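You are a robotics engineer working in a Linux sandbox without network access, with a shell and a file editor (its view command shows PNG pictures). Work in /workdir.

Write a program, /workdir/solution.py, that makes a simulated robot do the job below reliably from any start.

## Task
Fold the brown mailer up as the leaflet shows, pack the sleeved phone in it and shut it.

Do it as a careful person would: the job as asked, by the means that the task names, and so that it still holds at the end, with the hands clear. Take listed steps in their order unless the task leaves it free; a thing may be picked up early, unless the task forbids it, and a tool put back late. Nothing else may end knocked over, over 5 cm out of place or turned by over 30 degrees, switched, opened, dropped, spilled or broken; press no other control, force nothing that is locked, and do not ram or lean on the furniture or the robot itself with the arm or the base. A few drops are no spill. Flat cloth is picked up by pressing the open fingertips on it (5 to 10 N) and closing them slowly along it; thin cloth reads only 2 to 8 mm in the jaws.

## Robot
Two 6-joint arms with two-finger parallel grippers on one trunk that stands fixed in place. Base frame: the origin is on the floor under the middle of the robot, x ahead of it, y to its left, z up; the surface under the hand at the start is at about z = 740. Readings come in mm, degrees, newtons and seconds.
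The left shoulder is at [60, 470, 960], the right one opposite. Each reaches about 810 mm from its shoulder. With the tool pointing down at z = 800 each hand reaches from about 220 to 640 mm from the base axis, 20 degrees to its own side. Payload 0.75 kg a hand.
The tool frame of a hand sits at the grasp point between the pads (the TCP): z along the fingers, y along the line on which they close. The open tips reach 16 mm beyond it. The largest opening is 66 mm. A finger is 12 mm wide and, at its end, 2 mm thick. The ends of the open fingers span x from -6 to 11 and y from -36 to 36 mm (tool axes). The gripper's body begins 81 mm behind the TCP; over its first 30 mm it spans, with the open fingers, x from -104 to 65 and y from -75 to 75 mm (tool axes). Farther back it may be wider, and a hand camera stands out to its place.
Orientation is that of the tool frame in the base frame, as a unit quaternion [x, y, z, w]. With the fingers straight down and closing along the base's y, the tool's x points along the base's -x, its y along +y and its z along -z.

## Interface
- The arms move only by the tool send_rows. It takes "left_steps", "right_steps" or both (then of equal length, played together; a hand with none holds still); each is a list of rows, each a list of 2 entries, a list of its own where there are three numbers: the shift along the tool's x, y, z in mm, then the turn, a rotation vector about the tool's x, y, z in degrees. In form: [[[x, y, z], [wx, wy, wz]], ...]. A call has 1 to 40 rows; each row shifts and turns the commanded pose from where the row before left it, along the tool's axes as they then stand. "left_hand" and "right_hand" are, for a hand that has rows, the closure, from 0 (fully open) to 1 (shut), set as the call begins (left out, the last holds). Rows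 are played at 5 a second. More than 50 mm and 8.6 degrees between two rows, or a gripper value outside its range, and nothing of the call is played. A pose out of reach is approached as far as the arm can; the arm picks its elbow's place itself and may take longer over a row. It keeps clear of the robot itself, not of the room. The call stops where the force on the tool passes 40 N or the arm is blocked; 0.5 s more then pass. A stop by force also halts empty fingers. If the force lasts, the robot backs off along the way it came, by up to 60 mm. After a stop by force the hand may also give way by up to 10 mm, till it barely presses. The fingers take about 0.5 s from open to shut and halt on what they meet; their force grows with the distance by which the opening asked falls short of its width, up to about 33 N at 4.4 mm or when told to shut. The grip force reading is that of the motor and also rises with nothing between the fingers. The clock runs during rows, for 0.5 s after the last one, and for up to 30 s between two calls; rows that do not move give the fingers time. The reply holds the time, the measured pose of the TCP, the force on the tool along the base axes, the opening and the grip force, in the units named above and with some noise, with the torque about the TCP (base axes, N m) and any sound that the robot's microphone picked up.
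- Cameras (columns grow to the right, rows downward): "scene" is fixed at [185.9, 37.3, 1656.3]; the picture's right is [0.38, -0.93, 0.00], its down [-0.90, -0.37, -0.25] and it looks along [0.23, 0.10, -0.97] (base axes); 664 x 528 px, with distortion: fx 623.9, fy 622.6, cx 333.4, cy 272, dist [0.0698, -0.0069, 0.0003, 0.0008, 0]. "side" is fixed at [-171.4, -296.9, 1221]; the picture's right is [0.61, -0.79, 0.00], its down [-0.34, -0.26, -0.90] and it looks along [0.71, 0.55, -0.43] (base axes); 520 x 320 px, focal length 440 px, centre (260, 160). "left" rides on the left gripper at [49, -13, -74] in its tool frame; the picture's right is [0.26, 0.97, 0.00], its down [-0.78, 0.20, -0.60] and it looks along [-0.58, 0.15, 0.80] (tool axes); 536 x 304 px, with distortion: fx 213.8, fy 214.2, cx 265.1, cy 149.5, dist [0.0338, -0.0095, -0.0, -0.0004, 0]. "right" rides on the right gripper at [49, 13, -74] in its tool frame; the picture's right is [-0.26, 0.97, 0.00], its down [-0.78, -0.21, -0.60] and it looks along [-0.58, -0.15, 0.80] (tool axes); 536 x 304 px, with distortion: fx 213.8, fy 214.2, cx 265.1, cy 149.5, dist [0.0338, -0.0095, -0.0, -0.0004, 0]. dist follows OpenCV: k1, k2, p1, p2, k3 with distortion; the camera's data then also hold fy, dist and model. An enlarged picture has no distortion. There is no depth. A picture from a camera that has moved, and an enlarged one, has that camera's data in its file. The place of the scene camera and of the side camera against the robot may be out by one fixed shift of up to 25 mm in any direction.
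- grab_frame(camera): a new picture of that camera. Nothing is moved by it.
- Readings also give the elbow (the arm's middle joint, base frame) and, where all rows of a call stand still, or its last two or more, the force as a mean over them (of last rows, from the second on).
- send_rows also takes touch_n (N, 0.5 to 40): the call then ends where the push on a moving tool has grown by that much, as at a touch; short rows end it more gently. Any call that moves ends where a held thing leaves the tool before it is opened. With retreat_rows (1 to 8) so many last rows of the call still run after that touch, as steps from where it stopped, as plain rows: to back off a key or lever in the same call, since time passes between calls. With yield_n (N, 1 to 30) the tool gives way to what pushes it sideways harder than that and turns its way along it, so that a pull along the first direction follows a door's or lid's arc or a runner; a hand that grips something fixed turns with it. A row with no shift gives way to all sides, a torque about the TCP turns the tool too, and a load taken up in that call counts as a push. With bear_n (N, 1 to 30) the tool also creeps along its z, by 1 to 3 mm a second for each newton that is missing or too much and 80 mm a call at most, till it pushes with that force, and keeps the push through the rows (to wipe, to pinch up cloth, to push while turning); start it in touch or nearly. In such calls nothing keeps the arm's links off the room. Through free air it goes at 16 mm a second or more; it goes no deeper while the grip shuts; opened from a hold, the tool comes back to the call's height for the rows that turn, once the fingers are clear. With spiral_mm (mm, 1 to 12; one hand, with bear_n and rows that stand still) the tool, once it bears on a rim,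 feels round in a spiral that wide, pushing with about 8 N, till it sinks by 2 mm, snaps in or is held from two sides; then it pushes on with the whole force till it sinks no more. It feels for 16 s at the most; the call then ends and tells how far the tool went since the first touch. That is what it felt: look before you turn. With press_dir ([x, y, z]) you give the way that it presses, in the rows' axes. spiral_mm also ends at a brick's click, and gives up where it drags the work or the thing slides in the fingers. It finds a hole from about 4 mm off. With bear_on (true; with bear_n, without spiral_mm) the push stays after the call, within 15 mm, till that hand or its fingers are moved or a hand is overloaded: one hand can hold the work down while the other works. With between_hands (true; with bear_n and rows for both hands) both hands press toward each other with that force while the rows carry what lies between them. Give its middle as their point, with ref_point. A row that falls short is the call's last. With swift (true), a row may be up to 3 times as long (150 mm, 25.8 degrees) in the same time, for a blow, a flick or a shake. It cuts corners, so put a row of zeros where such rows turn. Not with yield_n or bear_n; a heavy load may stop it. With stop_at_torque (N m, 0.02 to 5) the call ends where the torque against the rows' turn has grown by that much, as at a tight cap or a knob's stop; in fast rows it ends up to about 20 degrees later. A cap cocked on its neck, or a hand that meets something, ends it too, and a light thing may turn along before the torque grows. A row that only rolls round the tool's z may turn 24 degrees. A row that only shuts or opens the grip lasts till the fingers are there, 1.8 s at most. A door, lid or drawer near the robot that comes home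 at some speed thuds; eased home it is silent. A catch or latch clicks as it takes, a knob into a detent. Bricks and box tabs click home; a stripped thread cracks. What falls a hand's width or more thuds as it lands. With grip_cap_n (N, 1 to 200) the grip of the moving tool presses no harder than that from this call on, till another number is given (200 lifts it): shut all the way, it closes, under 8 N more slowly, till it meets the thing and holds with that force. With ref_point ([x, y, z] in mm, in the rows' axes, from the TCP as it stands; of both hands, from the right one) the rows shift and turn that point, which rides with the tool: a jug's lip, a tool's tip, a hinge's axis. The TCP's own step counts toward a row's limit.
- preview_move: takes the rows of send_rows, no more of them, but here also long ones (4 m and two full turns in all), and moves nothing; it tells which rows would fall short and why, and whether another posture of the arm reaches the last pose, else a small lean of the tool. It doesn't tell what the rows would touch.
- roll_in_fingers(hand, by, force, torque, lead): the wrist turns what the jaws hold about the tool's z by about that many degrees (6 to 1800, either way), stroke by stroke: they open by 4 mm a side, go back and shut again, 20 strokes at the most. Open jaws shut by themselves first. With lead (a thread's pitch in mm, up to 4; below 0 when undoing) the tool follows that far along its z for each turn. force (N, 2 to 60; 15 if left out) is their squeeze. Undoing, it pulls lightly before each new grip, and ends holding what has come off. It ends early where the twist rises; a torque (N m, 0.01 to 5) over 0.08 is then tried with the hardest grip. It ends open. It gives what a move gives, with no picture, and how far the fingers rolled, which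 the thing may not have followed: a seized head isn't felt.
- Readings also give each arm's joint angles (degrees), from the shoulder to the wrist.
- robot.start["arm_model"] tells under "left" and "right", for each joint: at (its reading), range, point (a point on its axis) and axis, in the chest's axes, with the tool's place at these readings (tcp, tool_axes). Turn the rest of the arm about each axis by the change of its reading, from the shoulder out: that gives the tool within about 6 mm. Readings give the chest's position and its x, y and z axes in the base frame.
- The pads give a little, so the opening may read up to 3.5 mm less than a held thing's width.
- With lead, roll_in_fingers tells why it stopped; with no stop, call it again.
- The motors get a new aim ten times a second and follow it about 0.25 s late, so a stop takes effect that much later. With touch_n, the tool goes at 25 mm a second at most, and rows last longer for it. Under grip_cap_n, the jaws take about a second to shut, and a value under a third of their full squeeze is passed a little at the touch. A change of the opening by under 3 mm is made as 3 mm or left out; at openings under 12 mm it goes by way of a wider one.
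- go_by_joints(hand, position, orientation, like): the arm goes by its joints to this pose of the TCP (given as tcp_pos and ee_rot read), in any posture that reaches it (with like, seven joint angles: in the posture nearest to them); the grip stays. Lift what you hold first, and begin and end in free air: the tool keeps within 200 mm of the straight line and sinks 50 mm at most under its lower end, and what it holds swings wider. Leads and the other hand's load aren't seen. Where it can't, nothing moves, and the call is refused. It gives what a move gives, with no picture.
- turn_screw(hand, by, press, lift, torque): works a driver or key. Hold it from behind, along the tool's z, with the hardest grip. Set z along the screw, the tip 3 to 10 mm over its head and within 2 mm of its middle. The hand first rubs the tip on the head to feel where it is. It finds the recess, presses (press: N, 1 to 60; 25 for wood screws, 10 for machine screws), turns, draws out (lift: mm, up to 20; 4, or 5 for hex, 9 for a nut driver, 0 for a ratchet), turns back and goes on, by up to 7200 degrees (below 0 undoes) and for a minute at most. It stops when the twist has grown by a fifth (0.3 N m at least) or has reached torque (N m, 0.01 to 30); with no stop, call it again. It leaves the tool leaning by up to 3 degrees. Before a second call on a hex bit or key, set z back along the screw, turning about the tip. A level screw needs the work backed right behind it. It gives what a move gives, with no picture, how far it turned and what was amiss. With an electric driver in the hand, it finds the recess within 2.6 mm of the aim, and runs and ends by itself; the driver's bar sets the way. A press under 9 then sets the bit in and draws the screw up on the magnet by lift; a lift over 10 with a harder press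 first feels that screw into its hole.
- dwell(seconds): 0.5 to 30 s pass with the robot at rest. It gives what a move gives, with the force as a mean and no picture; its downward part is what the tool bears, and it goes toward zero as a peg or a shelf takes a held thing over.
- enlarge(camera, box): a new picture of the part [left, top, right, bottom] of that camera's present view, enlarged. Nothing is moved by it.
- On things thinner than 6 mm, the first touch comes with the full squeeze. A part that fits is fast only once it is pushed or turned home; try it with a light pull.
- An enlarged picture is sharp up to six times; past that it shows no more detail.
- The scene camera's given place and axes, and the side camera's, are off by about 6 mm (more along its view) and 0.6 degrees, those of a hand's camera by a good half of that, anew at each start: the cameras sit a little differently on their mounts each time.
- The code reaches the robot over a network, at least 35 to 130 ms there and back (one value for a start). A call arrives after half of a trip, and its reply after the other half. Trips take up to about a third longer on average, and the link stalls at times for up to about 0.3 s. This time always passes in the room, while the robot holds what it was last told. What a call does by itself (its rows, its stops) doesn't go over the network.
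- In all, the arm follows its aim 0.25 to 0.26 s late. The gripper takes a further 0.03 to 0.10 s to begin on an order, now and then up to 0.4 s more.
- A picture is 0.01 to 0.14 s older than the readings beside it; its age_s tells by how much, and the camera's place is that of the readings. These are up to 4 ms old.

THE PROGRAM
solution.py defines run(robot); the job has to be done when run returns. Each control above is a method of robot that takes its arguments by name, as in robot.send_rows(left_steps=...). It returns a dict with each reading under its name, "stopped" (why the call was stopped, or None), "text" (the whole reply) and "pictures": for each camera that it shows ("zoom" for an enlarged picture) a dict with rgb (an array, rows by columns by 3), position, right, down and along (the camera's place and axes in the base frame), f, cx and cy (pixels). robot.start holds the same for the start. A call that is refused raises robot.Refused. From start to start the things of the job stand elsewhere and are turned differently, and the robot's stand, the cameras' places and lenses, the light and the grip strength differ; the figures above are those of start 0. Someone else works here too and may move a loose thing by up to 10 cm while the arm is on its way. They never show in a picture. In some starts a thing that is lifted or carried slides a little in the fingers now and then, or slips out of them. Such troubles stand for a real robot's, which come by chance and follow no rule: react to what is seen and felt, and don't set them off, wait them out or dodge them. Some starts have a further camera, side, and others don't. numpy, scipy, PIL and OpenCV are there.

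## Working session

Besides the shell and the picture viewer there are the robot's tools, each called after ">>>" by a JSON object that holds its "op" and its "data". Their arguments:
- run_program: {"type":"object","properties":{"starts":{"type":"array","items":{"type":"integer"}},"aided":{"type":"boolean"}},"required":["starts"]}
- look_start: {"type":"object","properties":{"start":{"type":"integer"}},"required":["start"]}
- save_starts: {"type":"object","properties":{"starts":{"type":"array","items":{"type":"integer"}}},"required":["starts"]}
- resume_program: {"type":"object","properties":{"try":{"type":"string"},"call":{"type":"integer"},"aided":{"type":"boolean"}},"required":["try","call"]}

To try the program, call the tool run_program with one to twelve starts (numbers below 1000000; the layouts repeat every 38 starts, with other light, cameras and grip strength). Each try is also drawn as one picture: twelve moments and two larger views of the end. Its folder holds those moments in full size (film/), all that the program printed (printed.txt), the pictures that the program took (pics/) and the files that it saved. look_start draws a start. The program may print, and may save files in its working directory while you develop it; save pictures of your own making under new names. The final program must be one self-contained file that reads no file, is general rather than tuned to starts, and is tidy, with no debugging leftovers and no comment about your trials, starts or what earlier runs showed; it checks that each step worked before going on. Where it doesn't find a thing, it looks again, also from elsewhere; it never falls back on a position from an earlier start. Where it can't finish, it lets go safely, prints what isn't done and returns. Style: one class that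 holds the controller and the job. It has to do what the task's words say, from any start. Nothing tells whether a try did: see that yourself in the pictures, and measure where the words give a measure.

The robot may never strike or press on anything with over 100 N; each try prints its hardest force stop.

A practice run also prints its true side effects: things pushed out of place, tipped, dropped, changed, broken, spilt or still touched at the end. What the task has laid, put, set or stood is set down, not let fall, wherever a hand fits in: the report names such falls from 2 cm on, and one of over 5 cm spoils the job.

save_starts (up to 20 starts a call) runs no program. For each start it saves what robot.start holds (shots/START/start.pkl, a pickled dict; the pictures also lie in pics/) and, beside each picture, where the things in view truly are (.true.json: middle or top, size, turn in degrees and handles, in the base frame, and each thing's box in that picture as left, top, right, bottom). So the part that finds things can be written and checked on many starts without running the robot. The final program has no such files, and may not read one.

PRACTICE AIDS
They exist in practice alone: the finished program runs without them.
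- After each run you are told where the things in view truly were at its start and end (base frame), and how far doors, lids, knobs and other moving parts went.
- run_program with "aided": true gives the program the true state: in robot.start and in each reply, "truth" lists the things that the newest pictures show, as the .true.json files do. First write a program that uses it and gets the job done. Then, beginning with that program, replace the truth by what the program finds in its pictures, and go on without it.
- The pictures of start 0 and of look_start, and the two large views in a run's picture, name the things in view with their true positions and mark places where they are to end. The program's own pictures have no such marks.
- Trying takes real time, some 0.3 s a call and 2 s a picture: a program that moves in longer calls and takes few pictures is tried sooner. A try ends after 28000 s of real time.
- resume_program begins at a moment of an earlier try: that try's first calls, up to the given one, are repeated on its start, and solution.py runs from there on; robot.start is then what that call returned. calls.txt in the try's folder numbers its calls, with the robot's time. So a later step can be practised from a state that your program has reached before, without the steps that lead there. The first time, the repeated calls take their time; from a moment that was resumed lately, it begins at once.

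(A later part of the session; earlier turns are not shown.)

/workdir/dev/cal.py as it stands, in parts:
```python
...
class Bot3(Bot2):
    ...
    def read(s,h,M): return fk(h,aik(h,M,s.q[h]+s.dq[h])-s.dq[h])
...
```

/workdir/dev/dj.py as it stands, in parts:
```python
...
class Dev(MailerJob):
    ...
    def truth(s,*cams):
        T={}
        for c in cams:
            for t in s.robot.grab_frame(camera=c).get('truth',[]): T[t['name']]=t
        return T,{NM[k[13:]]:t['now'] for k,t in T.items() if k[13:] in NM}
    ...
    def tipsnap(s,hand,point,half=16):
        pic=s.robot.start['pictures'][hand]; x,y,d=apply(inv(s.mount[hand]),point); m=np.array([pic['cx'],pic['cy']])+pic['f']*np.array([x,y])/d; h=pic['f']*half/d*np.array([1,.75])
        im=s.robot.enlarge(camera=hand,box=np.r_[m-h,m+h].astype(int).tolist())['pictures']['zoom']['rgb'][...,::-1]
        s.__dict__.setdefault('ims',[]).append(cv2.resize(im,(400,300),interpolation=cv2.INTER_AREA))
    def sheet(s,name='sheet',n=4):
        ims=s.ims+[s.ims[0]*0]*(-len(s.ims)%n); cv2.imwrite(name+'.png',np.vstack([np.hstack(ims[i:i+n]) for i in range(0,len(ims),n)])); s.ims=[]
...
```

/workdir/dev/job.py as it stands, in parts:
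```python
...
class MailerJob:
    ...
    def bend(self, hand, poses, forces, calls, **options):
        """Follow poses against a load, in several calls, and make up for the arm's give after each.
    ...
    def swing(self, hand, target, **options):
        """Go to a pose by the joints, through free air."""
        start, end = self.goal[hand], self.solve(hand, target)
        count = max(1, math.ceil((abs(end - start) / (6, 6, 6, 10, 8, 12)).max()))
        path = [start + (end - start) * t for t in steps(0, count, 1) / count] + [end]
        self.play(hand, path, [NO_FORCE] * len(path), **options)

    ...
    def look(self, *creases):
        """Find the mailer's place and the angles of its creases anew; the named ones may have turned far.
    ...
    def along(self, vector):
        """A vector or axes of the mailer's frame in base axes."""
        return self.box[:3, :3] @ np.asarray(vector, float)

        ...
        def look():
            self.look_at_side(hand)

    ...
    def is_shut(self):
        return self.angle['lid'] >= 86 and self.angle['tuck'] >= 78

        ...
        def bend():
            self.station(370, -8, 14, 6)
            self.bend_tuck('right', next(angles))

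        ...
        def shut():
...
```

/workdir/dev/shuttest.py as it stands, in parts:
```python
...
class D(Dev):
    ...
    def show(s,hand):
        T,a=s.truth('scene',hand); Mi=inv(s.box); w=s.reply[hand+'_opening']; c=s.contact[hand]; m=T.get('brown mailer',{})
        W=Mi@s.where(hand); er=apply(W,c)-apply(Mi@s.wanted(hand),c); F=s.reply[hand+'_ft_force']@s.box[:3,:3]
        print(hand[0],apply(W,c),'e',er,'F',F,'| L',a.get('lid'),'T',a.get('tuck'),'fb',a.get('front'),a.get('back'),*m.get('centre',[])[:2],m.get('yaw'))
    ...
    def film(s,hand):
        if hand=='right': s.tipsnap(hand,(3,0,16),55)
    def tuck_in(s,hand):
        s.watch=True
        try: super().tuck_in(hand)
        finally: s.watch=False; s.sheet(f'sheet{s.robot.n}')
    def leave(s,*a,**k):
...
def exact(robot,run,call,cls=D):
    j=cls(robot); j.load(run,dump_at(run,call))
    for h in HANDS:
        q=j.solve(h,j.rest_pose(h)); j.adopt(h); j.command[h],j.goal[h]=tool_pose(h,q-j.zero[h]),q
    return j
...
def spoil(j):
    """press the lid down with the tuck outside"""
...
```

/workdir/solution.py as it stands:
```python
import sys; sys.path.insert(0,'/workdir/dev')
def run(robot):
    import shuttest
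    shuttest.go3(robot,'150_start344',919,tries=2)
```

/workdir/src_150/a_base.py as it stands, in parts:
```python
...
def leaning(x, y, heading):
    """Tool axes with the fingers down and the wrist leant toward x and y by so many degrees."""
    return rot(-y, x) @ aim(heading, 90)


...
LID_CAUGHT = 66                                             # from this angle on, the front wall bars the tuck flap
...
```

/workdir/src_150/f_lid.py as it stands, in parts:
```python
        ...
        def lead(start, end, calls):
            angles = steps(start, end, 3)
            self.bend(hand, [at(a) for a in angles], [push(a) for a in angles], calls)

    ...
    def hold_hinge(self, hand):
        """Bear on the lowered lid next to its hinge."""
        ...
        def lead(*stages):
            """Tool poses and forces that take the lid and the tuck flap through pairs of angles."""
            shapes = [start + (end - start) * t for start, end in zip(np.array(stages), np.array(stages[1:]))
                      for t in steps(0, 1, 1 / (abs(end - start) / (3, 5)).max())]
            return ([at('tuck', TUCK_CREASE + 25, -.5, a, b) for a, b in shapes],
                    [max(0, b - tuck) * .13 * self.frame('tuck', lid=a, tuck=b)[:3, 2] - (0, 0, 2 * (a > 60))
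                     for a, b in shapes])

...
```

>>> {"op": "resume_program", "data": {"try": "150_start344", "call": 919, "aided": true}}

```text
start 344: the program ran to its end; ended at 2114 s after 205 calls; force stops 0; side effects: rb tray was pushed out of place; picture: runs/153_start344/film.png
truly, at the start (base frame, mm): brown mailer middle [365.0, 69.0, 741.0], turned -28.0 degrees; sleeved phone middle [345.0, -152.0, 756.0], turned -124.0 degrees; brown mailer inside top [367.0, 72.0, 743.0], turned -28.0 degrees; brown mailer left back ear middle [301.0, 188.0, 741.0], turned to 0.0 degrees (shut 90.0, open 0.0); brown mailer left outer wall middle [263.0, 123.0, 741.0], turned to 0.0 degrees (shut 90.0, open 0.0); brown mailer front wall middle [330.0, 1.0, 741.0], turned to 0.0 degrees (shut 90.0, open 0.0); brown mailer left wall top middle [240.0, 135.0, 741.0], turned to 0.0 degrees (shut 90.0, open 0.0); blue parts tray middle [345.0, -152.0, 745.0], turned -124.0 degrees; brown mailer left lid wing middle [351.0, 250.0, 741.0], turned to 0.0 degrees (shut 90.0, open 0.0); brown mailer left inner wall middle [218.0, 147.0, 741.0], turned to 0.0 degrees (shut 90.0, open 0.0); brown mailer back wall middle [401.0, 137.0, 741.0], turned to -0.0 degrees (shut 90.0, open 0.0); brown mailer left front ear middle [230.0, 55.0, 741.0], turned to -0.0 degrees (shut 90.0, open 0.0); brown mailer lid middle [436.0, 203.0, 741.0], turned to -0.0 degrees (shut 90.0, open 0.0); brown mailer right front ear middle [430.0, -51.0, 741.0], turned to -0.0 degrees (shut 90.0, open 0.0); brown mailer tuck flap middle [470.0, 266.0, 741.0], turned to -0.0 degrees (shut 90.0, open 0.0); brown mailer right outer wall middle [468.0, 15.0, 741.0], turned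 to 0.0 degrees (shut 90.0, open 0.0)
truly, at the end (base frame, mm): brown mailer middle [385.0, -7.0, 741.0], turned -90.0 degrees; sleeved phone middle [389.0, -7.0, 755.0], turned 179.0 degrees; brown mailer inside top [389.0, -7.0, 743.0], turned -90.0 degrees; blue parts tray middle [361.0, -330.0, 745.0], turned -124.0 degrees; brown mailer right lid wing middle [384.0, -88.0, 805.0], turned to 93.3 degrees (shut 90.0, open 0.0); brown mailer right wall top middle [385.0, -97.0, 786.0], turned to 94.4 degrees (shut 90.0, open 0.0); brown mailer left lid wing middle [384.0, 75.0, 805.0], turned to 88.3 degrees (shut 90.0, open 0.0); brown mailer left wall top middle [385.0, 83.0, 786.0], turned to 93.8 degrees (shut 90.0, open 0.0); brown mailer right outer wall middle [385.0, -101.0, 764.0], turned to 89.4 degrees (shut 90.0, open 0.0); brown mailer left outer wall middle [385.0, 86.0, 764.0], turned to 89.4 degrees (shut 90.0, open 0.0); brown mailer left inner wall middle [385.0, 79.0, 764.0], turned to 85.3 degrees (shut 90.0, open 0.0); brown mailer tuck flap middle [334.0, -7.0, 843.0], turned to 48.3 degrees (shut 90.0, open 0.0); brown mailer lid middle [395.0, -7.0, 817.0], turned to 53.0 degrees (shut 90.0, open 0.0); brown mailer front wall middle [331.0, -7.0, 764.0], turned to 90.8 degrees (shut 90.0, open 0.0); brown mailer back wall middle [438.0, -7.0, 764.0], turned to 91.2 degrees (shut 90.0, open 0.0)
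truly, parts that move: brown mailer left back ear turns from 90 (shut) to 0 (open) degrees: 0 at the start, 0 to 0 on the way, 0 at the end; brown mailer left outer wall turns from 90 (shut) to 0 (open) degrees: 0 at the start, 0 to 89.4 on the way, 89.4 at the end; brown mailer front wall turns from 90 (shut) to 0 (open) degrees: 0 at the start, 0 to 91.8 on the way, 90.8 at the end; brown mailer left wall top turns from 90 (shut) to 0 (open) degrees: 0 at the start, 0 to 93.9 on the way, 93.8 at the end; brown mailer left lid wing turns from 90 (shut) to 0 (open) degrees: 0 at the start, 0 to 88.4 on the way, 88.3 at the end; brown mailer left inner wall turns from 90 (shut) to 0 (open) degrees: 0 at the start, 0 to 85.3 on the way, 85.3 at the end; brown mailer back wall turns from 90 (shut) to 0 (open) degrees: -0 at the start, -0 to 91.8 on the way, 91.2 at the end; brown mailer left front ear turns from 90 (shut) to 0 (open) degrees: -0 at the start, -0 to -0 on the way, -0 at the end
 -4.1  1.1] | L 77.4 T 43.1 fb 90.6 91.7 384.0 -6.0 -92.0
r [  1.1 -44.5  57.6] e [ 8.4 15.6 -0.7] F [-1.9  1.4  2.4] | L 83.2 T 43.1 fb 90.6 91.7 384.0 -6.0 -92.0
r [  1.1 -44.8  51. ] e [ 9.3 18.1  6.9] F [ 4.6 -0.8 16.2] | L 86.6 T 28.7 fb 90.7 91.7 384.0 -6.0 -92.0
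r [  4.4 -32.   60.3] e [ 4.4 -2.2 -4.5] F [-4.9  2.6 -2.7] | L 86.2 T 36.9 fb 90.9 91.7 384.0 -6.0 -92.0
r [  1.  -32.6  52.6] e [ 4.1 -2.6 -3.7] F [ 1.  -1.1  3.6] | L 85.8 T 48.4 fb 91.7 91.7 384.0 -6.0 -92.0
r [ -1.7 -32.9  51.1] e [ 2.1 -3.5  6.1] F [ 8.2 -7.9 17.8] | L 85.7 T 51.5 fb 91.8 91.8 384.0 -6.0 -92.0
r [ -1.6 -33.4  50.9] e [ 0.1 -0.5 -0.2] F [-2.7  2.1 14. ] | L 85.7 T 51.0 fb 91.8 91.8 384.0 -6.0 -92.0
LOOK4 0.98 [385.  -6.] -90.5 e[-0.9 -0.3] 0.6 lid 51/53 tuck 48/48 Rinner 90/85
l [-34.9  52.9  45.7] e [ 0.6  0.1 -0.5] F [ 1.8  5.9 18.9] | L 53.0 T 48.3 fb 90.6 91.4 383.0 -7.0 -90.0
LOOK5 0.97 [382.  -4.] -89.9 e[-2.7 -0.7] 0.5 lid 52/53
r [  1.3 -58.1 137.5] e [ 1.3 -0.4 -0. ] F [ 6.7 -2.6 -0.1] | L 53.0 T 48.3 fb 90.6 91.7 383.0 -7.0 -90.0
r [  1.7 -58.4 111.3] e [ 1.7 -0.7 -1.2] F [-0.6  1.1  2.3] | L 53.0 T 48.3 fb 90.6 91.7 382.0 -7.0 -90.0
r [  0.9 -58.2 105.7] e [ 0.9 -0.  -0.3] F [-1.4  0.1  1.5] | L 53.0 T 48.3 fb 90.6 91.7 382.0 -7.0 -90.0
r [  0.3 -60.1  94.9] e [ 1.  -0.8 -1.4] F [-1.8  1.1  2.5] | L 57.4 T 48.7 fb 90.6 91.7 382.0 -7.0 -90.0
r [  1.3 -58.4  83.4] e [ 1.3 -0.3 -2.8] F [-1.8 -1.5  3.7] | L 64.4 T 50.0 fb 90.6 91.7 382.0 -7.0 -90.0
r [ -0.3 -52.7  78.2] e [ 0.6  2.1 -1.1] F [ 2.9 -5.1  3. ] | L 69.5 T 50.8 fb 90.6 91.7 382.0 -7.0 -90.0
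r [ -0.6 -49.   70.6] e [ 0.1  3.6 -0.2] F [ 0.6 -7.   3.5] | L 75.8 T 48.7 fb 90.6 91.7 382.0 -7.0 -90.0
r [  2.  -50.8  57.2] e [ 2.3  1.7 -2.9] F [-1.1 -6.1  3.7] | L 83.7 T 48.7 fb 90.6 91.1 382.0 -7.0 -90.0
r [ -3.2 -51.1  52. ] e [-1.5  1.9  0.8] F [-3.8 -5.2 10.9] | L 86.5 T 39.4 fb 90.6 91.0 382.0 -7.0 -90.0
r [ -5.1 -51.3  51.7] e [-5.6  3.7  9.7] F [-3.  -5.8 14.1] | L 86.7 T 36.3 fb 90.6 91.0 382.0 -7.0 -90.0
r [  3.8 -30.9  58.9] e [ 3.8 -0.7 -5.3] F [-6.4  3.4 -3.1] | L 84.1 T 43.3 fb 90.6 91.7 382.0 -7.0 -90.0
r [  0.  -33.1  52.2] e [ 2.7 -1.7 -4.2] F [ 1.9 -0.4  4. ] | L 85.5 T 49.1 fb 91.0 91.7 382.0 -7.0 -90.0
r [ -1.3 -31.9  51.1] e [ 1.4 -1.3  6.1] F [ 7.2 -6.7 17.2] | L 85.6 T 51.8 fb 91.7 91.7 382.0 -7.0 -90.0
r [ -1.2 -32.3  50.9] e [ 0.1 -0.4 -0.1] F [-3.2  0.3 16.5] | L 85.7 T 51.1 fb 91.7 91.7 382.0 -7.0 -90.0
LOOK6 0.99 [384.  -7.] -89.4 e[-0.6 -0.6] 0.6 lid 51/53 tuck 48/48 Rinner 90/85
```

View /tmp/c.png

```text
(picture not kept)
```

```bash
cd /workdir; grep -n "TUCK_CREASE\b.*=\|LID_CREASE.*=\|RIM.*=" dev/final_150.py | head; grep -n "'tuck'" dev/final_150.py | head -3; grep -n -A32 "def tuck_in" src/f_lid.py; head -22 runs/153_start344/printed.txt | cut -c1-130
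```

```text
236:LID_CREASE = HALF_WIDTH + WALL
237:TUCK_CREASE = LID_CREASE + LID
238:RIM = 47.6                                                  # height of a latched side wall
264:              'tuck': ('lid', (0, TUCK_CREASE), (1, 0), both_ends(tuck))}
1351:        return span((WALL, LID, TUCK), (back, self.angle['lid'], self.angle['tuck']))
1539:            return self.frame('tuck', tuck=angle) @ place((s * 57, 224, MID), aim(-90 - s * 68, 0, -s * 90))
128:    def tuck_in(self, hand):
129-        """Straddle the corner of the lid: one finger pushes the tuck flap in, the other the lid down.
130-        The other hand, which bears on the hinge, goes once the lid is shut."""
131-        def at(name, y, z, lid, tuck=0):
132-            axes = self.along(leaning(s * 10, -np.interp(lid, (64, 76, 90), (14, 23, 25)), heading))
133-            return place(apply(self.frame(name, lid=lid, tuck=tuck), (0, y, z)), axes, self.contact[hand])
134-
135-        def lead(*stages):
136-            """Tool poses and forces that take the lid and the tuck flap through pairs of angles."""
137-            shapes = [start + (end - start) * t for start, end in zip(np.array(stages), np.array(stages[1:]))
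138-                      for t in steps(0, 1, 1 / (abs(end - start) / (3, 5)).max())]
139-            return ([at('tuck', TUCK_CREASE + 25, -.5, a, b) for a, b in shapes],
140-                    [max(0, b - tuck) * .13 * self.frame('tuck', lid=a, tuck=b)[:3, 2] - (0, 0, 2 * (a > 60))
141-                     for a, b in shapes])
142-
143-        s, lid, tuck, opening = END[hand], self.angle['lid'], self.angle['tuck'], 40
144-        if lid > LID_CAUGHT:
145-            raise Trouble('the lid is too low for its flap to swing in')
146-        heading = 90 + s * 90
147-        front = -np.sign(aim(heading, 90)[1, 1])
148-        self.contact[hand] = fingertip(front, opening)
149-        poses, forces = lead((lid, tuck - 25), (lid, tuck), (max(lid, 54), tuck + 8))
150-        self.enter(hand, above(poses[0], 25), opening, out=60, up=30)
151-        self.glide(hand, poses[0], 8)
152-        self.bend(hand, poses, forces, 2)
153-        self.bend(hand, *lead((max(lid, 54), tuck + 8), (max(lid, 59), 90), (63, 107), (72, 105), (76, 100)), 6)
154-        self.contact[hand] = fingertip(-front, opening)
155-        poses = [at('lid', y, 0, 76) for y in (171, 175, 179, 183)] + [at('lid', 183, 0, a) for a in steps(76, 92, 2)]
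156-        self.bend(hand, poses, [(0, 0, -3)] * len(poses), 3)
157-        self.bear(hand, (0, 0, -10))
158-        self.dbg('pressed', hand)
159-        self.leave(OTHER[hand], up=20)
160-        self.wait(10)
LOOK1 0.96 [386.  -4.] -91.4 e[-2.3 -0.4] 0.4 lid 39/41 Rinner 90/84
r [ -1.5 -38.4  50. ] e [-0.  -0.3 -0.4] F [ 0.3  0.6 16.4] | L 86.4 T 30.1 fb 90.2 91.7 386.0 -6.0 -92.0
r [ -1.1 -38.7  49.6] e [ 0.3 -0.6 -0.9] F [-2.7  0.5 15.6] | L 86.8 T 30.1 fb 91.7 91.7 386.0 -6.0 -92.0
LOOK2 0.99 [384.  -5.] -91.1 e[-0.9 -1.1] 0.7 lid 51/53 tuck 38/38 Rinner 90/84
DUMP spoilt 956
l [-32.6  52.2  48.3] e [ 0.3  0.5 -1.7] F [ 3.7  9.9 17.1] | L 63.4 T 38.4 fb 90.6 91.7 384.0 -6.0 -92.0
LOOK3 0.98 [384.  -4.] -91.3 e[-2.6 -0.2] 0.4 lid 63/64 Rinner 90/84
r [ -0.4 -67.1 119.6] e [-0.4  0.2 -0.2] F [ 6.9 -3.3 -0.8] | L 65.6 T 38.4 fb 90.6 91.7 384.0 -6.0 -92.0
r [  0.3 -68.5  94.2] e [ 0.3 -1.2 -0.5] F [-1.3 -0.   2.9] | L 65.6 T 38.4 fb 90.6 91.7 384.0 -6.0 -92.0
r [  2.  -70.   84.5] e [ 2.  -2.4 -3.7] F [-0.9  1.   2.3] | L 65.6 T 38.4 fb 90.6 91.7 384.0 -6.0 -92.0
r [  1.5 -64.5  81.8] e [ 3.   0.4 -3.4] F [-0.2  0.9  1.7] | L 66.2 T 39.7 fb 90.6 91.7 384.0 -6.0 -92.0
r [  4.4 -62.1  71.1] e [ 4.4  1.8 -5.8] F [ 5.9 -5.2  0.4] | L 72.1 T 43.0 fb 90.6 91.7 384.0 -6.0 -92.0
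r [  2.5 -57.9  69.2] e [ 5.6  3.3 -6.9] F [ 5.7 -4.4  1.1] | L 74.5 T 43.1 fb 90.6 91.7 384.0 -6.0 -92.0
r [ -0.2 -50.4  69.6] e [ 4.7  7.2 -4.7] F [ 1.2 -4.   2.4] | L 76.4 T 43.1 fb 90.6 91.7 384.0 -6.0 -92.0
r [  3.7 -41.3  68.6] e [ 8.4 14.4 -2.5] F [ 7.3 -4.1  1.1] | L 77.4 T 43.1 fb 90.6 91.7 384.0 -6.0 -92.0
r [  1.1 -44.5  57.6] e [ 8.4 15.6 -0.7] F [-1.9  1.4  2.4] | L 83.2 T 43.1 fb 90.6 91.7 384.0 -6.0 -92.0
r [  1.1 -44.8  51. ] e [ 9.3 18.1  6.9] F [ 4.6 -0.8 16.2] | L 86.6 T 28.7 fb 90.7 91.7 384.0 -6.0 -92.0
r [  4.4 -32.   60.3] e [ 4.4 -2.2 -4.5] F [-4.9  2.6 -2.7] | L 86.2 T 36.9 fb 90.9 91.7 384.0 -6.0 -92.0
r [  1.  -32.6  52.6] e [ 4.1 -2.6 -3.7] F [ 1.  -1.1  3.6] | L 85.8 T 48.4 fb 91.7 91.7 384.0 -6.0 -92.0
r [ -1.7 -32.9  51.1] e [ 2.1 -3.5  6.1] F [ 8.2 -7.9 17.8] | L 85.7 T 51.5 fb 91.8 91.8 384.0 -6.0 -92.0
r [ -1.6 -33.4  50.9] e [ 0.1 -0.5 -0.2] F [-2.7  2.1 14. ] | L 85.7 T 51.0 fb 91.8 91.8 384.0 -6.0 -92.0
LOOK4 0.98 [385.  -6.] -90.5 e[-0.9 -0.3] 0.6 lid 51/53 tuck 48/48 Rinner 90/85
```

```bash
cd /workdir; python3 - <<'E'
p='src/f_lid.py'; t=open(p).read()
t=t.replace('''    def tuck_in(self, hand):
        """Straddle the corner of the lid: one finger pushes the tuck flap in, the other the lid down.
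        The other hand, which bears on the hinge, goes once the lid is shut."""
        def at(name, y, z, lid, tuck=0):
            axes = self.along(leaning(s * 10, -np.interp(lid, (64, 76, 90), (14, 23, 25)), heading))
''','''    def tuck_in(self, hand, limp):
        """Straddle the corner of the lid: one finger pushes the tuck flap in, the other the lid down.
        A limp lid, which has been down before, is first lowered till it pushes back, and rises again as the
        flap swings in. The other hand, which bears on the hinge, goes once the lid is shut."""
        def at(name, y, z, lid, tuck=100):
            lean = np.interp(lid, (64, 76, 90), (14, 23, 25)) + np.clip(min(lid - 66, (100 - tuck) / 2), 0, 10)
            axes = self.along(leaning(s * 10, -lean, heading))
''')
t=t.replace('''        poses, forces = lead((lid, tuck - 25), (lid, tuck), (max(lid, 54), tuck + 8))
''','''        swing = ([(78, tuck + 8), (78, 72), (70, 84), (59, 96)] if limp
                 else [(max(lid, 54), tuck + 8), (max(lid, 59), 90)])
        poses, forces = lead((lid, tuck - 25), (lid, tuck), swing[0])
''')
t=t.replace("self.bend(hand, *lead((max(lid, 54), tuck + 8), (max(lid, 59), 90), (63, 107), (72, 105), (76, 100)), 6)","self.bend(hand, *lead(*swing, (63, 107), (72, 105), (76, 100)), 6)")
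open(p,'w').write(t)
p='dev/shuttest.py'; t=open(p).read()
t=t.replace("def tuck_in(s,hand):","def tuck_in(s,hand,*a):").replace("super().tuck_in(hand)","super().tuck_in(hand,*a)").replace("; s.sheet(f'sheet{s.robot.n}')","").replace("if hand=='right': s.tipsnap(hand,(3,0,16),55)","pass")
t=t.replace("T,a=s.truth('scene',hand)","T,a=s.truth(hand if hand=='right' else 'scene')")
t+='''
def go4(robot,run,call,cls=D,tries=2):
    j=exact(robot,run,call,cls); spoil(j)
    for _ in range(tries):
        j.hold_hinge('left'); j.look('lid'); j.tuck_in('right',True); j.look('lid','tuck')
        if j.is_shut(): break
    return j
'''
open(p,'w').write(t)
E
sed -i 's/go3(/go4(/' solution.py; grep -n "TUCK\b.*=\| TUCK," src/a_base.py src/b_vision.py | head -3; grep -l "shut the lid: once more" runs/1[2-5]*_start*/printed.txt | while read f; do echo $f $(grep -c "shut the lid: once more" $f) $(tail -1 $f | cut -c1-50); done; cd dev; python3 -c "import shuttest; print('ok')"
```

```text
src/a_base.py:234:WALL, TOP, INNER, LID, TUCK = 45, 6.9, 42.2, 104.5, 39      # widths of the panels, from crease to crease
runs/150_start344/printed.txt 7 Gave up: could not shut the lid. Not done: shut th
ok
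```

>>> {"op": "resume_program", "data": {"try": "150_start344", "call": 919, "aided": true}}

```text
start 344: the program ran to its end; ended at 2106 s after 140 calls; force stops 0; side effects: rb tray was pushed out of place; picture: runs/154_start344/film.png
truly, at the start (base frame, mm): brown mailer middle [365.0, 69.0, 741.0], turned -28.0 degrees; sleeved phone middle [345.0, -152.0, 756.0], turned -124.0 degrees; brown mailer inside top [367.0, 72.0, 743.0], turned -28.0 degrees; brown mailer left back ear middle [301.0, 188.0, 741.0], turned to 0.0 degrees (shut 90.0, open 0.0); brown mailer left outer wall middle [263.0, 123.0, 741.0], turned to 0.0 degrees (shut 90.0, open 0.0); brown mailer front wall middle [330.0, 1.0, 741.0], turned to 0.0 degrees (shut 90.0, open 0.0); brown mailer left wall top middle [240.0, 135.0, 741.0], turned to 0.0 degrees (shut 90.0, open 0.0); blue parts tray middle [345.0, -152.0, 745.0], turned -124.0 degrees; brown mailer left lid wing middle [351.0, 250.0, 741.0], turned to 0.0 degrees (shut 90.0, open 0.0); brown mailer left inner wall middle [218.0, 147.0, 741.0], turned to 0.0 degrees (shut 90.0, open 0.0); brown mailer back wall middle [401.0, 137.0, 741.0], turned to -0.0 degrees (shut 90.0, open 0.0); brown mailer left front ear middle [230.0, 55.0, 741.0], turned to -0.0 degrees (shut 90.0, open 0.0); brown mailer lid middle [436.0, 203.0, 741.0], turned to -0.0 degrees (shut 90.0, open 0.0); brown mailer right front ear middle [430.0, -51.0, 741.0], turned to -0.0 degrees (shut 90.0, open 0.0); brown mailer tuck flap middle [470.0, 266.0, 741.0], turned to -0.0 degrees (shut 90.0, open 0.0); brown mailer right outer wall middle [468.0, 15.0, 741.0], turned to 0.0 degrees (shut 90.0, open 0.0)
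truly, at the end (base frame, mm): brown mailer middle [382.0, -7.0, 741.0], turned -90.0 degrees; sleeved phone middle [386.0, -7.0, 755.0], turned 179.0 degrees; brown mailer inside top [386.0, -7.0, 743.0], turned -90.0 degrees; blue parts tray middle [361.0, -330.0, 745.0], turned -124.0 degrees; brown mailer right wall top middle [381.0, -98.0, 786.0], turned to 94.4 degrees (shut 90.0, open 0.0); brown mailer left wall top middle [382.0, 83.0, 786.0], turned to 93.8 degrees (shut 90.0, open 0.0); brown mailer right outer wall middle [381.0, -101.0, 764.0], turned to 89.4 degrees (shut 90.0, open 0.0); brown mailer right inner wall middle [381.0, -94.0, 764.0], turned to 84.6 degrees (shut 90.0, open 0.0); brown mailer right lid wing middle [381.0, -88.0, 768.0], turned to 93.3 degrees (shut 90.0, open 0.0); brown mailer left outer wall middle [382.0, 86.0, 764.0], turned to 89.4 degrees (shut 90.0, open 0.0); brown mailer left lid wing middle [381.0, 75.0, 768.0], turned to 88.5 degrees (shut 90.0, open 0.0); brown mailer left inner wall middle [382.0, 79.0, 764.0], turned to 85.3 degrees (shut 90.0, open 0.0); brown mailer front wall middle [327.0, -7.0, 764.0], turned to 89.1 degrees (shut 90.0, open 0.0); brown mailer tuck flap middle [330.0, -7.0, 763.0], turned to 88.3 degrees (shut 90.0, open 0.0); brown mailer lid middle [382.0, -7.0, 784.0], turned to 91.1 degrees (shut 90.0, open 0.0); brown mailer back wall middle [435.0, -7.0, 764.0], turned to 91.4 degrees (shut 90.0, open 0.0)
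truly, parts that move: brown mailer left back ear turns from 90 (shut) to 0 (open) degrees: 0 at the start, 0 to 0 on the way, 0 at the end; brown mailer left outer wall turns from 90 (shut) to 0 (open) degrees: 0 at the start, 0 to 89.4 on the way, 89.4 at the end; brown mailer front wall turns from 90 (shut) to 0 (open) degrees: 0 at the start, 0 to 91.8 on the way, 89.1 at the end; brown mailer left wall top turns from 90 (shut) to 0 (open) degrees: 0 at the start, 0 to 93.9 on the way, 93.8 at the end; brown mailer left lid wing turns from 90 (shut) to 0 (open) degrees: 0 at the start, 0 to 88.5 on the way, 88.5 at the end; brown mailer left inner wall turns from 90 (shut) to 0 (open) degrees: 0 at the start, 0 to 85.3 on the way, 85.3 at the end; brown mailer back wall turns from 90 (shut) to 0 (open) degrees: -0 at the start, -0 to 91.8 on the way, 91.4 at the end; brown mailer left front ear turns from 90 (shut) to 0 (open) degrees: -0 at the start, -0 to -0 on the way, -0 at the end
85.7 T 46.9 fb 90.9 91.5 382.0 -6.0 -91.0
r [  1.6 -43.7  67.9] e [ 9.2 15.4 -4.1] F [ 6.3 -3.6  1.7] | L 85.6 T 46.9 fb 90.8 91.7 382.0 -6.0 -91.0
r [  0.2 -44.6  56.5] e [ 9.  15.6 -2.4] F [-2.5  1.5  2.3] | L 85.6 T 46.9 fb 90.8 91.7 382.0 -6.0 -91.0
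r [ -0.3 -44.7  51.4] e [ 8.7 18.3  6. ] F [ 1.3 -0.2 14.9] | L 86.6 T 30.1 fb 90.8 91.7 382.0 -6.0 -91.0
r [  5.1 -30.9  59.6] e [ 5.1 -1.  -5.1] F [-5.9  4.3 -3.6] | L 86.3 T 36.2 fb 91.0 91.7 382.0 -6.0 -91.0
r [  0.2 -33.1  52.4] e [ 3.8 -2.2 -4.3] F [ 0.7 -1.8  5.2] | L 86.0 T 46.3 fb 91.7 91.7 382.0 -6.0 -91.0
r [ -1.8 -32.6  51.1] e [ 1.9 -2.6  5.7] F [ 6.7 -5.7 18.8] | L 85.8 T 50.5 fb 91.8 91.8 382.0 -6.0 -91.0
r [ -1.7 -32.8  51.1] e [ 0.1 -0.2  0.1] F [-7.   0.9 15.9] | L 85.7 T 50.7 fb 91.8 91.8 382.0 -6.0 -91.0
LOOK4 0.99 [383.  -6.] -90.0 e[-0.9 -0.6] 0.7 lid 51/53 tuck 48/48 Rinner 90/85
LOOK5 0.97 [381.  -4.] -89.6 e[-2.7 -1.5] 0.6 lid 52/53 Rinner 90/85
r [  0.6 -57.4 137.8] e [ 0.6 -0.  -0. ] F [ 7.7 -4.5 -0.9] | L 53.0 T 48.3 fb 90.6 91.7 382.0 -7.0 -90.0
r [  0.1 -58.4 112. ] e [ 0.1 -1.1 -0.9] F [-0.9  0.9  2.3] | L 53.0 T 48.3 fb 90.6 91.7 382.0 -7.0 -90.0
r [  0.6 -63.8  90.7] e [ 0.6 -0.9 -1.2] F [-1.5  0.9  2.5] | L 59.2 T 48.3 fb 90.6 91.7 382.0 -7.0 -90.0
r [  1.6 -70.7  42.6] e [ 2.  -1.4 -5. ] F [ 0.8 -0.   2.7] | L 81.5 T 50.6 fb 90.6 91.7 382.0 -7.0 -90.0
r [  2.4 -66.   36.8] e [ 2.4 -1.7 -5.3] F [ 5.9 -5.6  3.2] | L 82.4 T 63.4 fb 90.6 91.7 382.0 -7.0 -90.0
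r [  1.4 -61.1  50.9] e [ 3.1 -2.9 -8.2] F [ 3.8 -6.6 -1.6] | L 74.8 T 75.4 fb 90.6 91.7 382.0 -7.0 -90.0
r [  1.1 -50.5  73. ] e [ 3.7  0.8 -3.1] F [-0.3 -5.2 -0.5] | L 61.5 T 95.2 fb 90.6 91.6 382.0 -7.0 -90.0
r [  0.5 -46.4  67.7] e [ 3.9  2.8 -4.3] F [ 6.7 -9.1  2.7] | L 63.9 T 106.5 fb 90.6 91.4 382.0 -7.0 -90.0
r [  0.5 -47.   54.8] e [ 4.3  5.2 -4. ] F [-5.2 -2.6  1.3] | L 71.4 T 109.8 fb 90.6 91.3 382.0 -7.0 -90.0
r [  0.5 -48.2  45.1] e [ 4.6  9.  -1.1] F [ 1.6 -2.3  3.6] | L 76.9 T 106.9 fb 90.6 91.3 382.0 -7.0 -90.0
r [  4.  -29.7  60.2] e [ 4.   0.4 -4.1] F [-6.7  4.3 -2.3] | L 79.7 T 98.2 fb 89.9 91.7 382.0 -7.0 -90.0
r [ -0.3 -33.9  51.5] e [ 2.4 -1.8 -4.1] F [ 0.2 -1.9  4.9] | L 85.8 T 93.4 fb 89.0 91.7 382.0 -7.0 -90.0
r [ -0.9 -32.4  43.7] e [ 1.7 -1.7 -1. ] F [ 1.4 -3.1  8.8] | L 90.9 T 88.6 fb 88.8 91.7 382.0 -7.0 -90.0
r [ -0.8 -32.9  43.4] e [ 0.1 -0.5 -0.4] F [-3.4  1.1 17.7] | L 90.9 T 88.5 fb 88.8 91.7 382.0 -7.0 -90.0
LOOK6 0.99 [380.  -7.] -89.5 e[-0.5 -1.7] 0.7 lid 91/91 tuck 96/88 Rinner 90/85
```

```bash
cd /workdir; head -16 runs/154_start344/printed.txt | cut -c1-130; grep -n -A22 "def shut_lid" src/g_job.py | tail -12; grep -n -A22 "def shut()" src/g_job.py
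```

```text
LOOK1 0.96 [384.  -4.] -90.5 e[-2.2 -0.8] 0.4 lid 39/41 Rinner 90/84
r [ -0.3 -38.8  50.2] e [ 0.2 -0.4 -0.2] F [-5.5  1.7 15.2] | L 86.4 T 30.6 fb 90.3 91.7 384.0 -6.0 -91.0
r [  0.  -39.2  49.7] e [ 0.5 -0.8 -0.7] F [-3.5  1.  14.2] | L 86.7 T 30.6 fb 91.7 91.7 384.0 -6.0 -91.0
LOOK2 0.99 [382.  -6.] -90.5 e[-0.7 -0.6] 0.7 lid 51/53 tuck 38/38 Rinner 90/84
LOOK3 0.99 [382.  -4.] -90.6 e[-2.5 -0.5] 0.4 lid 63/64 Rinner 90/84
r [  0.  -68.5 117.9] e [ 0.  -0.9 -1.1] F [ 6.1 -2.8  0.1] | L 70.1 T 38.4 fb 90.6 91.7 382.0 -6.0 -91.0
r [  0.5 -69.5  92.8] e [ 0.5 -1.9 -1.2] F [-1.   1.   2.4] | L 70.1 T 38.4 fb 90.6 91.7 382.0 -6.0 -91.0
r [  2.2 -68.6  81.1] e [ 2.2 -1.  -4.1] F [-1.   0.1  2.3] | L 70.1 T 38.4 fb 90.6 91.7 382.0 -6.0 -91.0
r [  1.1 -72.6  48.7] e [ 2.7 -1.4 -4.3] F [-0.1 -0.5  2.2] | L 80.8 T 41.3 fb 90.6 91.7 382.0 -6.0 -91.0
r [  3.3 -66.3  38.8] e [ 3.3 -0.3 -5. ] F [ 4.  -5.5  3.9] | L 85.5 T 50.8 fb 91.2 91.7 382.0 -6.0 -91.0
r [  4.2 -52.4  52.9] e [ 6.5  6.6 -6.4] F [-0.5 -1.4 -2.5] | L 85.8 T 47.0 fb 90.9 91.3 382.0 -6.0 -91.0
r [  3.3 -45.6  72. ] e [ 8.6 12.3 -3.2] F [ 0.  -0.3 -3.8] | L 85.7 T 46.9 fb 90.9 91.5 382.0 -6.0 -91.0
r [  1.6 -43.7  67.9] e [ 9.2 15.4 -4.1] F [ 6.3 -3.6  1.7] | L 85.6 T 46.9 fb 90.8 91.7 382.0 -6.0 -91.0
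r [  0.2 -44.6  56.5] e [ 9.  15.6 -2.4] F [-2.5  1.5  2.3] | L 85.6 T 46.9 fb 90.8 91.7 382.0 -6.0 -91.0
r [ -0.3 -44.7  51.4] e [ 8.7 18.3  6. ] F [ 1.3 -0.2 14.9] | L 86.6 T 30.1 fb 90.8 91.7 382.0 -6.0 -91.0
r [  5.1 -30.9  59.6] e [ 5.1 -1.  -5.1] F [-5.9  4.3 -3.6] | L 86.3 T 36.2 fb 91.0 91.7 382.0 -6.0 -91.0
229-
230-        def lower():
231-            self.station(370, -8, 18, 7)
232-            self.hold('left', (-89, -27, RIM), aim(0, 45), 30)
233-            self.lower_lid('right')
234-
235-        def shut():
236-            self.station(366, -8, 30, 12)
237-            if self.angle['lid'] <= LID_CAUGHT:
238-                self.hold_hinge('left')
239-                self.look('lid')
240-                self.tuck_in('right')
235:        def shut():
236-            self.station(366, -8, 30, 12)
237-            if self.angle['lid'] <= LID_CAUGHT:
238-                self.hold_hinge('left')
239-                self.look('lid')
240-                self.tuck_in('right')
241-            else:
242-                self.hold('right', (20, -30, RIM), aim(180, 60), 40, 10)
243-                self.wait(10)
244-                self.leave('right', 10)
245-
246-        angles = itertools.count(94, 4)
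247-        for hand in HANDS:
248-            self.fold(f'bend the {hand} wing', [f'{hand} wing'], 78, wing)
249-        self.look('tuck', 'lid')
250-        self.fold('bend the tuck flap', ['tuck'], 41, bend, ['lid'])
251-        self.fold('lower the lid', ['lid'], 28, lower)
252-        self.attempt('shut the lid', self.is_shut, shut, lambda: self.look('lid', 'tuck'))
253-
254-    def return_tray(self):
255-        """Slide the mailer out of the tray's place, and the tray back."""
256-        def make_room():
257-            goal = on_table(self.box[0, 3], clear + 15, yaw_of(self.box))
```

```bash
cd /workdir; python3 - <<'E'
p='src/g_job.py'; t=open(p).read()
t=t.replace('''            if self.angle['lid'] <= LID_CAUGHT:
                self.hold_hinge('left')
                self.look('lid')
                self.tuck_in('right')
''','''            resting = self.angle['lid']
            if resting <= LID_CAUGHT:
                self.hold_hinge('left')
                self.look('lid')
                self.tuck_in('right', limp=resting > LID_LIMP)
''')
open(p,'w').write(t)
p='src/a_base.py'; t=open(p).read()
line=[l for l in t.split('\n') if l.startswith('LID_CAUGHT')][0]
t=t.replace(line,'LID_LIMP = 47'.ljust(line.index('#'))+'# a lid that rests lower gives way before its tuck flap bends\n'+line)
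open(p,'w').write(t)
E
cd dev; python3 build.py; cd ..; diff dev/final_150.py solution.py; python3 -c "import solution; print('ok')"; python3 -m pyflakes solution.py 2>&1 | head -3; cp solution.py dev/final_155.py; pkill -f rp.py
```

```text
1930 lines; long: 1
238a239
> LID_LIMP = 47                                               # a lid that rests lower gives way before its tuck flap bends
1594c1595
<     def tuck_in(self, hand):
---
>     def tuck_in(self, hand, limp):
1596,1598c1597,1601
<         The other hand, which bears on the hinge, goes once the lid is shut."""
<         def at(name, y, z, lid, tuck=0):
<             axes = self.along(leaning(s * 10, -np.interp(lid, (64, 76, 90), (14, 23, 25)), heading))
---
>         A limp lid, which has been down before, is first lowered till it pushes back, and rises again as the
>         flap swings in. The other hand, which bears on the hinge, goes once the lid is shut."""
>         def at(name, y, z, lid, tuck=100):
>             lean = np.interp(lid, (64, 76, 90), (14, 23, 25)) + np.clip(min(lid - 66, (100 - tuck) / 2), 0, 10)
>             axes = self.along(leaning(s * 10, -lean, heading))
1615c1618,1620
<         poses, forces = lead((lid, tuck - 25), (lid, tuck), (max(lid, 54), tuck + 8))
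---
>         swing = ([(78, tuck + 8), (78, 72), (70, 84), (59, 96)] if limp
>                  else [(max(lid, 54), tuck + 8), (max(lid, 59), 90)])
>         poses, forces = lead((lid, tuck - 25), (lid, tuck), swing[0])
1619c1624
<         self.bend(hand, *lead((max(lid, 54), tuck + 8), (max(lid, 59), 90), (63, 107), (72, 105), (76, 100)), 6)
---
>         self.bend(hand, *lead(*swing, (63, 107), (72, 105), (76, 100)), 6)
1863c1868,1869
<             if self.angle['lid'] <= LID_CAUGHT:
---
>             resting = self.angle['lid']
>             if resting <= LID_CAUGHT:
1866c1872
<                 self.tuck_in('right')
---
>                 self.tuck_in('right', limp=resting > LID_LIMP)
ok
python3.13: No module named pyflakes
```

```bash
cd /workdir; awk 'length>120{print NR": "length": "$0}' solution.py; sed -n 236,242p solution.py; ls -d runs/*_start35[1-9] runs/*_start36[0-2] runs/*_start382 2>/dev/null
```

```text
239: 121: LID_LIMP = 47                                               # a lid that rests lower gives way before its tuck flap bends
LID_CREASE = HALF_WIDTH + WALL
TUCK_CREASE = LID_CREASE + LID
RIM = 47.6                                                  # height of a latched side wall
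LID_LIMP = 47                                               # a lid that rests lower gives way before its tuck flap bends
LID_CAUGHT = 66                                             # from this angle on, the front wall bars the tuck flap
BLANK_MIDDLE = np.array([0, 43, 0])
END = {'left': -1, 'right': 1}                              # the end of the mailer's x that each hand works on
```

```bash
cd /workdir; sed -i 's/# a lid that rests lower gives way before its tuck flap bends/# from this angle on, a lid yields sooner than its flap/' src/a_base.py; cd dev; python3 build.py; cd ..; python3 -c "import solution; print('ok')"; cp solution.py dev/final_155.py
```

```text
1930 lines; long: 0
ok
```

>>> {"op": "run_program", "data": {"starts": [351,352,353,354,355,356,357,358,359,360,361,382]}}

```text
start 351: the program ran to its end; ended at 2354 s after 1180 calls; force stops 0; side effects: none; picture: runs/155_start351/film.png
truly, at the start (base frame, mm): brown mailer middle [490.0, 187.0, 741.0], turned -11.0 degrees; sleeved phone middle [485.0, -127.0, 756.0], turned 99.0 degrees; brown mailer inside top [490.0, 191.0, 743.0], turned -11.0 degrees; brown mailer lid middle [520.0, 335.0, 741.0], turned to -0.0 degrees (shut 90.0, open 0.0); brown mailer left lid wing middle [424.0, 357.0, 741.0], turned to 0.0 degrees (shut 90.0, open 0.0); brown mailer back wall middle [505.0, 262.0, 741.0], turned to -0.0 degrees (shut 90.0, open 0.0); brown mailer tuck flap middle [534.0, 405.0, 741.0], turned to -0.0 degrees (shut 90.0, open 0.0); brown mailer left back ear middle [394.0, 283.0, 741.0], turned to 0.0 degrees (shut 90.0, open 0.0); brown mailer right lid wing middle [616.0, 318.0, 741.0], turned to 0.0 degrees (shut 90.0, open 0.0); brown mailer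 left outer wall middle [376.0, 210.0, 741.0], turned to 0.0 degrees (shut 90.0, open 0.0); brown mailer right back ear middle [615.0, 238.0, 741.0], turned to 0.0 degrees (shut 90.0, open 0.0); brown mailer left wall top middle [351.0, 215.0, 741.0], turned to 0.0 degrees (shut 90.0, open 0.0); brown mailer left inner wall middle [326.0, 220.0, 741.0], turned to 0.0 degrees (shut 90.0, open 0.0); brown mailer right outer wall middle [603.0, 164.0, 741.0], turned to 0.0 degrees (shut 90.0, open 0.0); brown mailer front wall middle [475.0, 112.0, 741.0], turned to 0.0 degrees (shut 90.0, open 0.0); brown mailer right wall top middle [629.0, 159.0, 741.0], turned to 0.0 degrees (shut 90.0, open 0.0)
truly, at the end (base frame, mm): brown mailer middle [373.0, 112.0, 741.0], turned -87.0 degrees; sleeved phone middle [376.0, 113.0, 755.0], turned -178.0 degrees; brown mailer inside top [377.0, 112.0, 743.0], turned -87.0 degrees; brown mailer left wall top middle [368.0, 202.0, 786.0], turned to 92.8 degrees (shut 90.0, open 0.0); brown mailer left front ear middle [337.0, 200.0, 763.0], turned to 89.4 degrees (shut 90.0, open 0.0); brown mailer left outer wall middle [368.0, 205.0, 764.0], turned to 89.4 degrees (shut 90.0, open 0.0); brown mailer left lid wing middle [368.0, 193.0, 768.0], turned to 92.0 degrees (shut 90.0, open 0.0); brown mailer left inner wall middle [369.0, 198.0, 764.0], turned to 86.3 degrees (shut 90.0, open 0.0); brown mailer left back ear middle [399.0, 203.0, 762.0], turned to 89.5 degrees (shut 90.0, open 0.0); brown mailer front wall middle [318.0, 109.0, 764.0], turned to 89.3 degrees (shut 90.0, open 0.0); brown mailer tuck flap middle [321.0, 109.0, 763.0], turned to 87.9 degrees (shut 90.0, open 0.0); brown mailer lid middle [373.0, 112.0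, 784.0], turned to 91.5 degrees (shut 90.0, open 0.0); brown mailer back wall middle [426.0, 114.0, 764.0], turned to 91.0 degrees (shut 90.0, open 0.0); brown mailer right wall top middle [377.0, 21.0, 786.0], turned to 93.7 degrees (shut 90.0, open 0.0); brown mailer right lid wing middle [376.0, 31.0, 768.0], turned to 95.8 degrees (shut 90.0, open 0.0); brown mailer right front ear middle [346.0, 20.0, 763.0], turned to 89.4 degrees (shut 90.0, open 0.0)
truly, parts that move: brown mailer lid turns from 90 (shut) to 0 (open) degrees: -0 at the start, -3 to 91.5 on the way, 91.5 at the end; brown mailer left lid wing turns from 90 (shut) to 0 (open) degrees: 0 at the start, 0 to 162 on the way, 92 at the end; brown mailer back wall turns from 90 (shut) to 0 (open) degrees: -0 at the start, -0 to 150.6 on the way, 91 at the end; brown mailer tuck flap turns from 90 (shut) to 0 (open) degrees: -0 at the start, -0 to 106.3 on the way, 87.9 at the end; brown mailer left back ear turns from 90 (shut) to 0 (open) degrees: 0 at the start, -38.3 to 144.5 on the way, 89.5 at the end; brown mailer right lid wing turns from 90 (shut) to 0 (open) degrees: 0 at the start, 0 to 170.2 on the way, 95.8 at the end; brown mailer left outer wall turns from 90 (shut) to 0 (open) degrees: 0 at the start, -0.5 to 90.6 on the way, 89.4 at the end; brown mailer right back ear turns from 90 (shut) to 0 (open) degrees: 0 at the start, -38.3 to 147.4 on the way, 89.5 at the end
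lay the blank ready: once more
lay the blank ready: once more
lay the blank ready: once more
shut the lid: once more
shut the lid: once more
The phone is packed and the mailer is shut.

start 352: the program ran to its end; ended at 2166 s after 1062 calls; force stops 0; side effects: none; picture: runs/155_start352/film.png
truly, at the start (base frame, mm): brown mailer middle [381.0, 214.0, 741.0], turned 151.0 degrees; sleeved phone middle [416.0, -163.0, 756.0], turned -21.0 degrees; brown mailer inside top [379.0, 210.0, 743.0], turned 151.0 degrees; brown mailer tuck flap middle [273.0, 19.0, 741.0], turned to -0.0 degrees (shut 90.0, open 0.0); brown mailer lid middle [307.0, 82.0, 741.0], turned to -0.0 degrees (shut 90.0, open 0.0); brown mailer left lid wing middle [392.0, 32.0, 741.0], turned to 0.0 degrees (shut 90.0, open 0.0); brown mailer right outer wall middle [280.0, 270.0, 741.0], turned to 0.0 degrees (shut 90.0, open 0.0); brown mailer front wall middle [418.0, 281.0, 741.0], turned to 0.0 degrees (shut 90.0, open 0.0); brown mailer right wall top middle [257.0, 283.0, 741.0], turned to 0.0 degrees (shut 90.0, open 0.0); brown mailer right front ear middle [319.0, 335.0, 741.0], turned to -0.0 degrees (shut 90.0, open 0.0); brown mailer back wall middle [344.0, 147.0, 741.0], turned to -0.0 degrees (shut 90.0, open 0.0); brown mailer right back ear middle [246.0, 203.0, 741.0], turned to 0.0 degrees (shut 90.0, open 0.0); brown mailer right inner wall middle [235.0, 295.0, 741.0], turned to 0.0 degrees (shut 90.0, open 0.0); brown mailer right lid wing middle [221.0, 127.0, 741.0], turned to 0.0 degrees (shut 90.0, open 0.0); brown mailer left back ear middle [443.0, 93.0, 741.0], turned to 0.0 degrees (shut 90.0, open 0.0); brown mailer left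 outer wall middle [482.0, 158.0, 741.0], turned to 0.0 degrees (shut 90.0, open 0.0)
truly, at the end (base frame, mm): brown mailer middle [370.0, 106.0, 741.0], turned -89.0 degrees; sleeved phone middle [376.0, 109.0, 755.0], turned 1.0 degrees; brown mailer inside top [374.0, 106.0, 743.0], turned -89.0 degrees; brown mailer left wall top middle [369.0, 196.0, 786.0], turned to 94.4 degrees (shut 90.0, open 0.0); brown mailer left front ear middle [338.0, 196.0, 763.0], turned to 89.4 degrees (shut 90.0, open 0.0); brown mailer left outer wall middle [369.0, 200.0, 764.0], turned to 89.4 degrees (shut 90.0, open 0.0); brown mailer left lid wing middle [368.0, 187.0, 768.0], turned to 93.6 degrees (shut 90.0, open 0.0); brown mailer left inner wall middle [369.0, 193.0, 764.0], turned to 84.7 degrees (shut 90.0, open 0.0); brown mailer left back ear middle [399.0, 197.0, 762.0], turned to 89.5 degrees (shut 90.0, open 0.0); brown mailer front wall middle [316.0, 105.0, 764.0], turned to 89.3 degrees (shut 90.0, open 0.0); brown mailer tuck flap middle [319.0, 105.0, 763.0], turned to 88.0 degrees (shut 90.0, open 0.0); brown mailer lid middle [371.0, 106.0, 784.0], turned to 91.4 degrees (shut 90.0, open 0.0); blue parts tray middle [413.0, -163.0, 745.0], turned -21.0 degrees; brown mailer back wall middle [424.0, 107.0, 764.0], turned to 91.2 degrees (shut 90.0, open 0.0); brown mailer right wall top middle [372.0, 16.0, 786.0], turned to 94.6 degrees (shut 90.0, open 0.0); brown mailer right lid wing middle [371.0, 26.0, 768.0], turned to 95.8 degrees (shut 90.0, open 0.0)
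truly, parts that move: brown mailer tuck flap turns from 90 (shut) to 0 (open) degrees: -0 at the start, -0.2 to 110.7 on the way, 88 at the end; brown mailer lid turns from 90 (shut) to 0 (open) degrees: -0 at the start, -3 to 91.4 on the way, 91.4 at the end; brown mailer left lid wing turns from 90 (shut) to 0 (open) degrees: 0 at the start, 0 to 162.7 on the way, 93.6 at the end; brown mailer right outer wall turns from 90 (shut) to 0 (open) degrees: 0 at the start, -0.4 to 90.6 on the way, 89.4 at the end; brown mailer front wall turns from 90 (shut) to 0 (open) degrees: 0 at the start, 0 to 149.4 on the way, 89.3 at the end; brown mailer right wall top turns from 90 (shut) to 0 (open) degrees: 0 at the start, -0.2 to 99 on the way, 94.6 at the end; brown mailer right front ear turns from 90 (shut) to 0 (open) degrees: -0 at the start, -41.5 to 151.6 on the way, 89.4 at the end; brown mailer back wall turns from 90 (shut) to 0 (open) degrees: -0 at the start, -0.2 to 150 on the way, 91.2 at the end
lay the blank ready: once more
lay the blank ready: once more
The phone is packed and the mailer is shut.

start 353: the program ran to its end; ended at 2122 s after 1077 calls; force stops 0; side effects: none; picture: runs/155_start353/film.png
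truly, at the start (base frame, mm): brown mailer middle [364.0, 196.0, 741.0], turned 172.0 degrees; sleeved phone middle [343.0, -150.0, 756.0], turned -74.0 degrees; brown mailer inside top [363.0, 192.0, 743.0], turned 172.0 degrees; brown mailer tuck flap middle [332.0, -24.0, 741.0], turned to -0.0 degrees (shut 90.0, open 0.0); brown mailer lid middle [342.0, 47.0, 741.0], turned to -0.0 degrees (shut 90.0, open 0.0); brown mailer right lid wing middle [245.0, 59.0, 741.0], turned to 0.0 degrees (shut 90.0, open 0.0); blue parts tray middle [343.0, -150.0, 745.0], turned -74.0 degrees; brown mailer back wall middle [353.0, 121.0, 741.0], turned to -0.0 degrees (shut 90.0, open 0.0); brown mailer left lid wing middle [439.0, 31.0, 741.0], turned to 0.0 degrees (shut 90.0, open 0.0); brown mailer right back ear middle [241.0, 138.0, 741.0], turned to 0.0 degrees (shut 90.0, open 0.0); brown mailer front wall middle [375.0, 272.0, 741.0], turned to 0.0 degrees (shut 90.0, open 0.0); brown mailer left front ear middle [486.0, 255.0, 741.0], turned to -0.0 degrees (shut 90.0, open 0.0); brown mailer right front ear middle [263.0, 287.0, 741.0], turned to -0.0 degrees (shut 90.0, open 0.0); brown mailer left back ear middle [465.0, 106.0, 741.0], turned to 0.0 degrees (shut 90.0, open 0.0); brown mailer left outer wall middle [479.0, 180.0, 741.0], turned to 0.0 degrees (shut 90.0, open 0.0); brown mailer right outer wall middle [249.0, 213.0, 741.0], turned to 0.0 degrees (shut 90.0, open 0.0)
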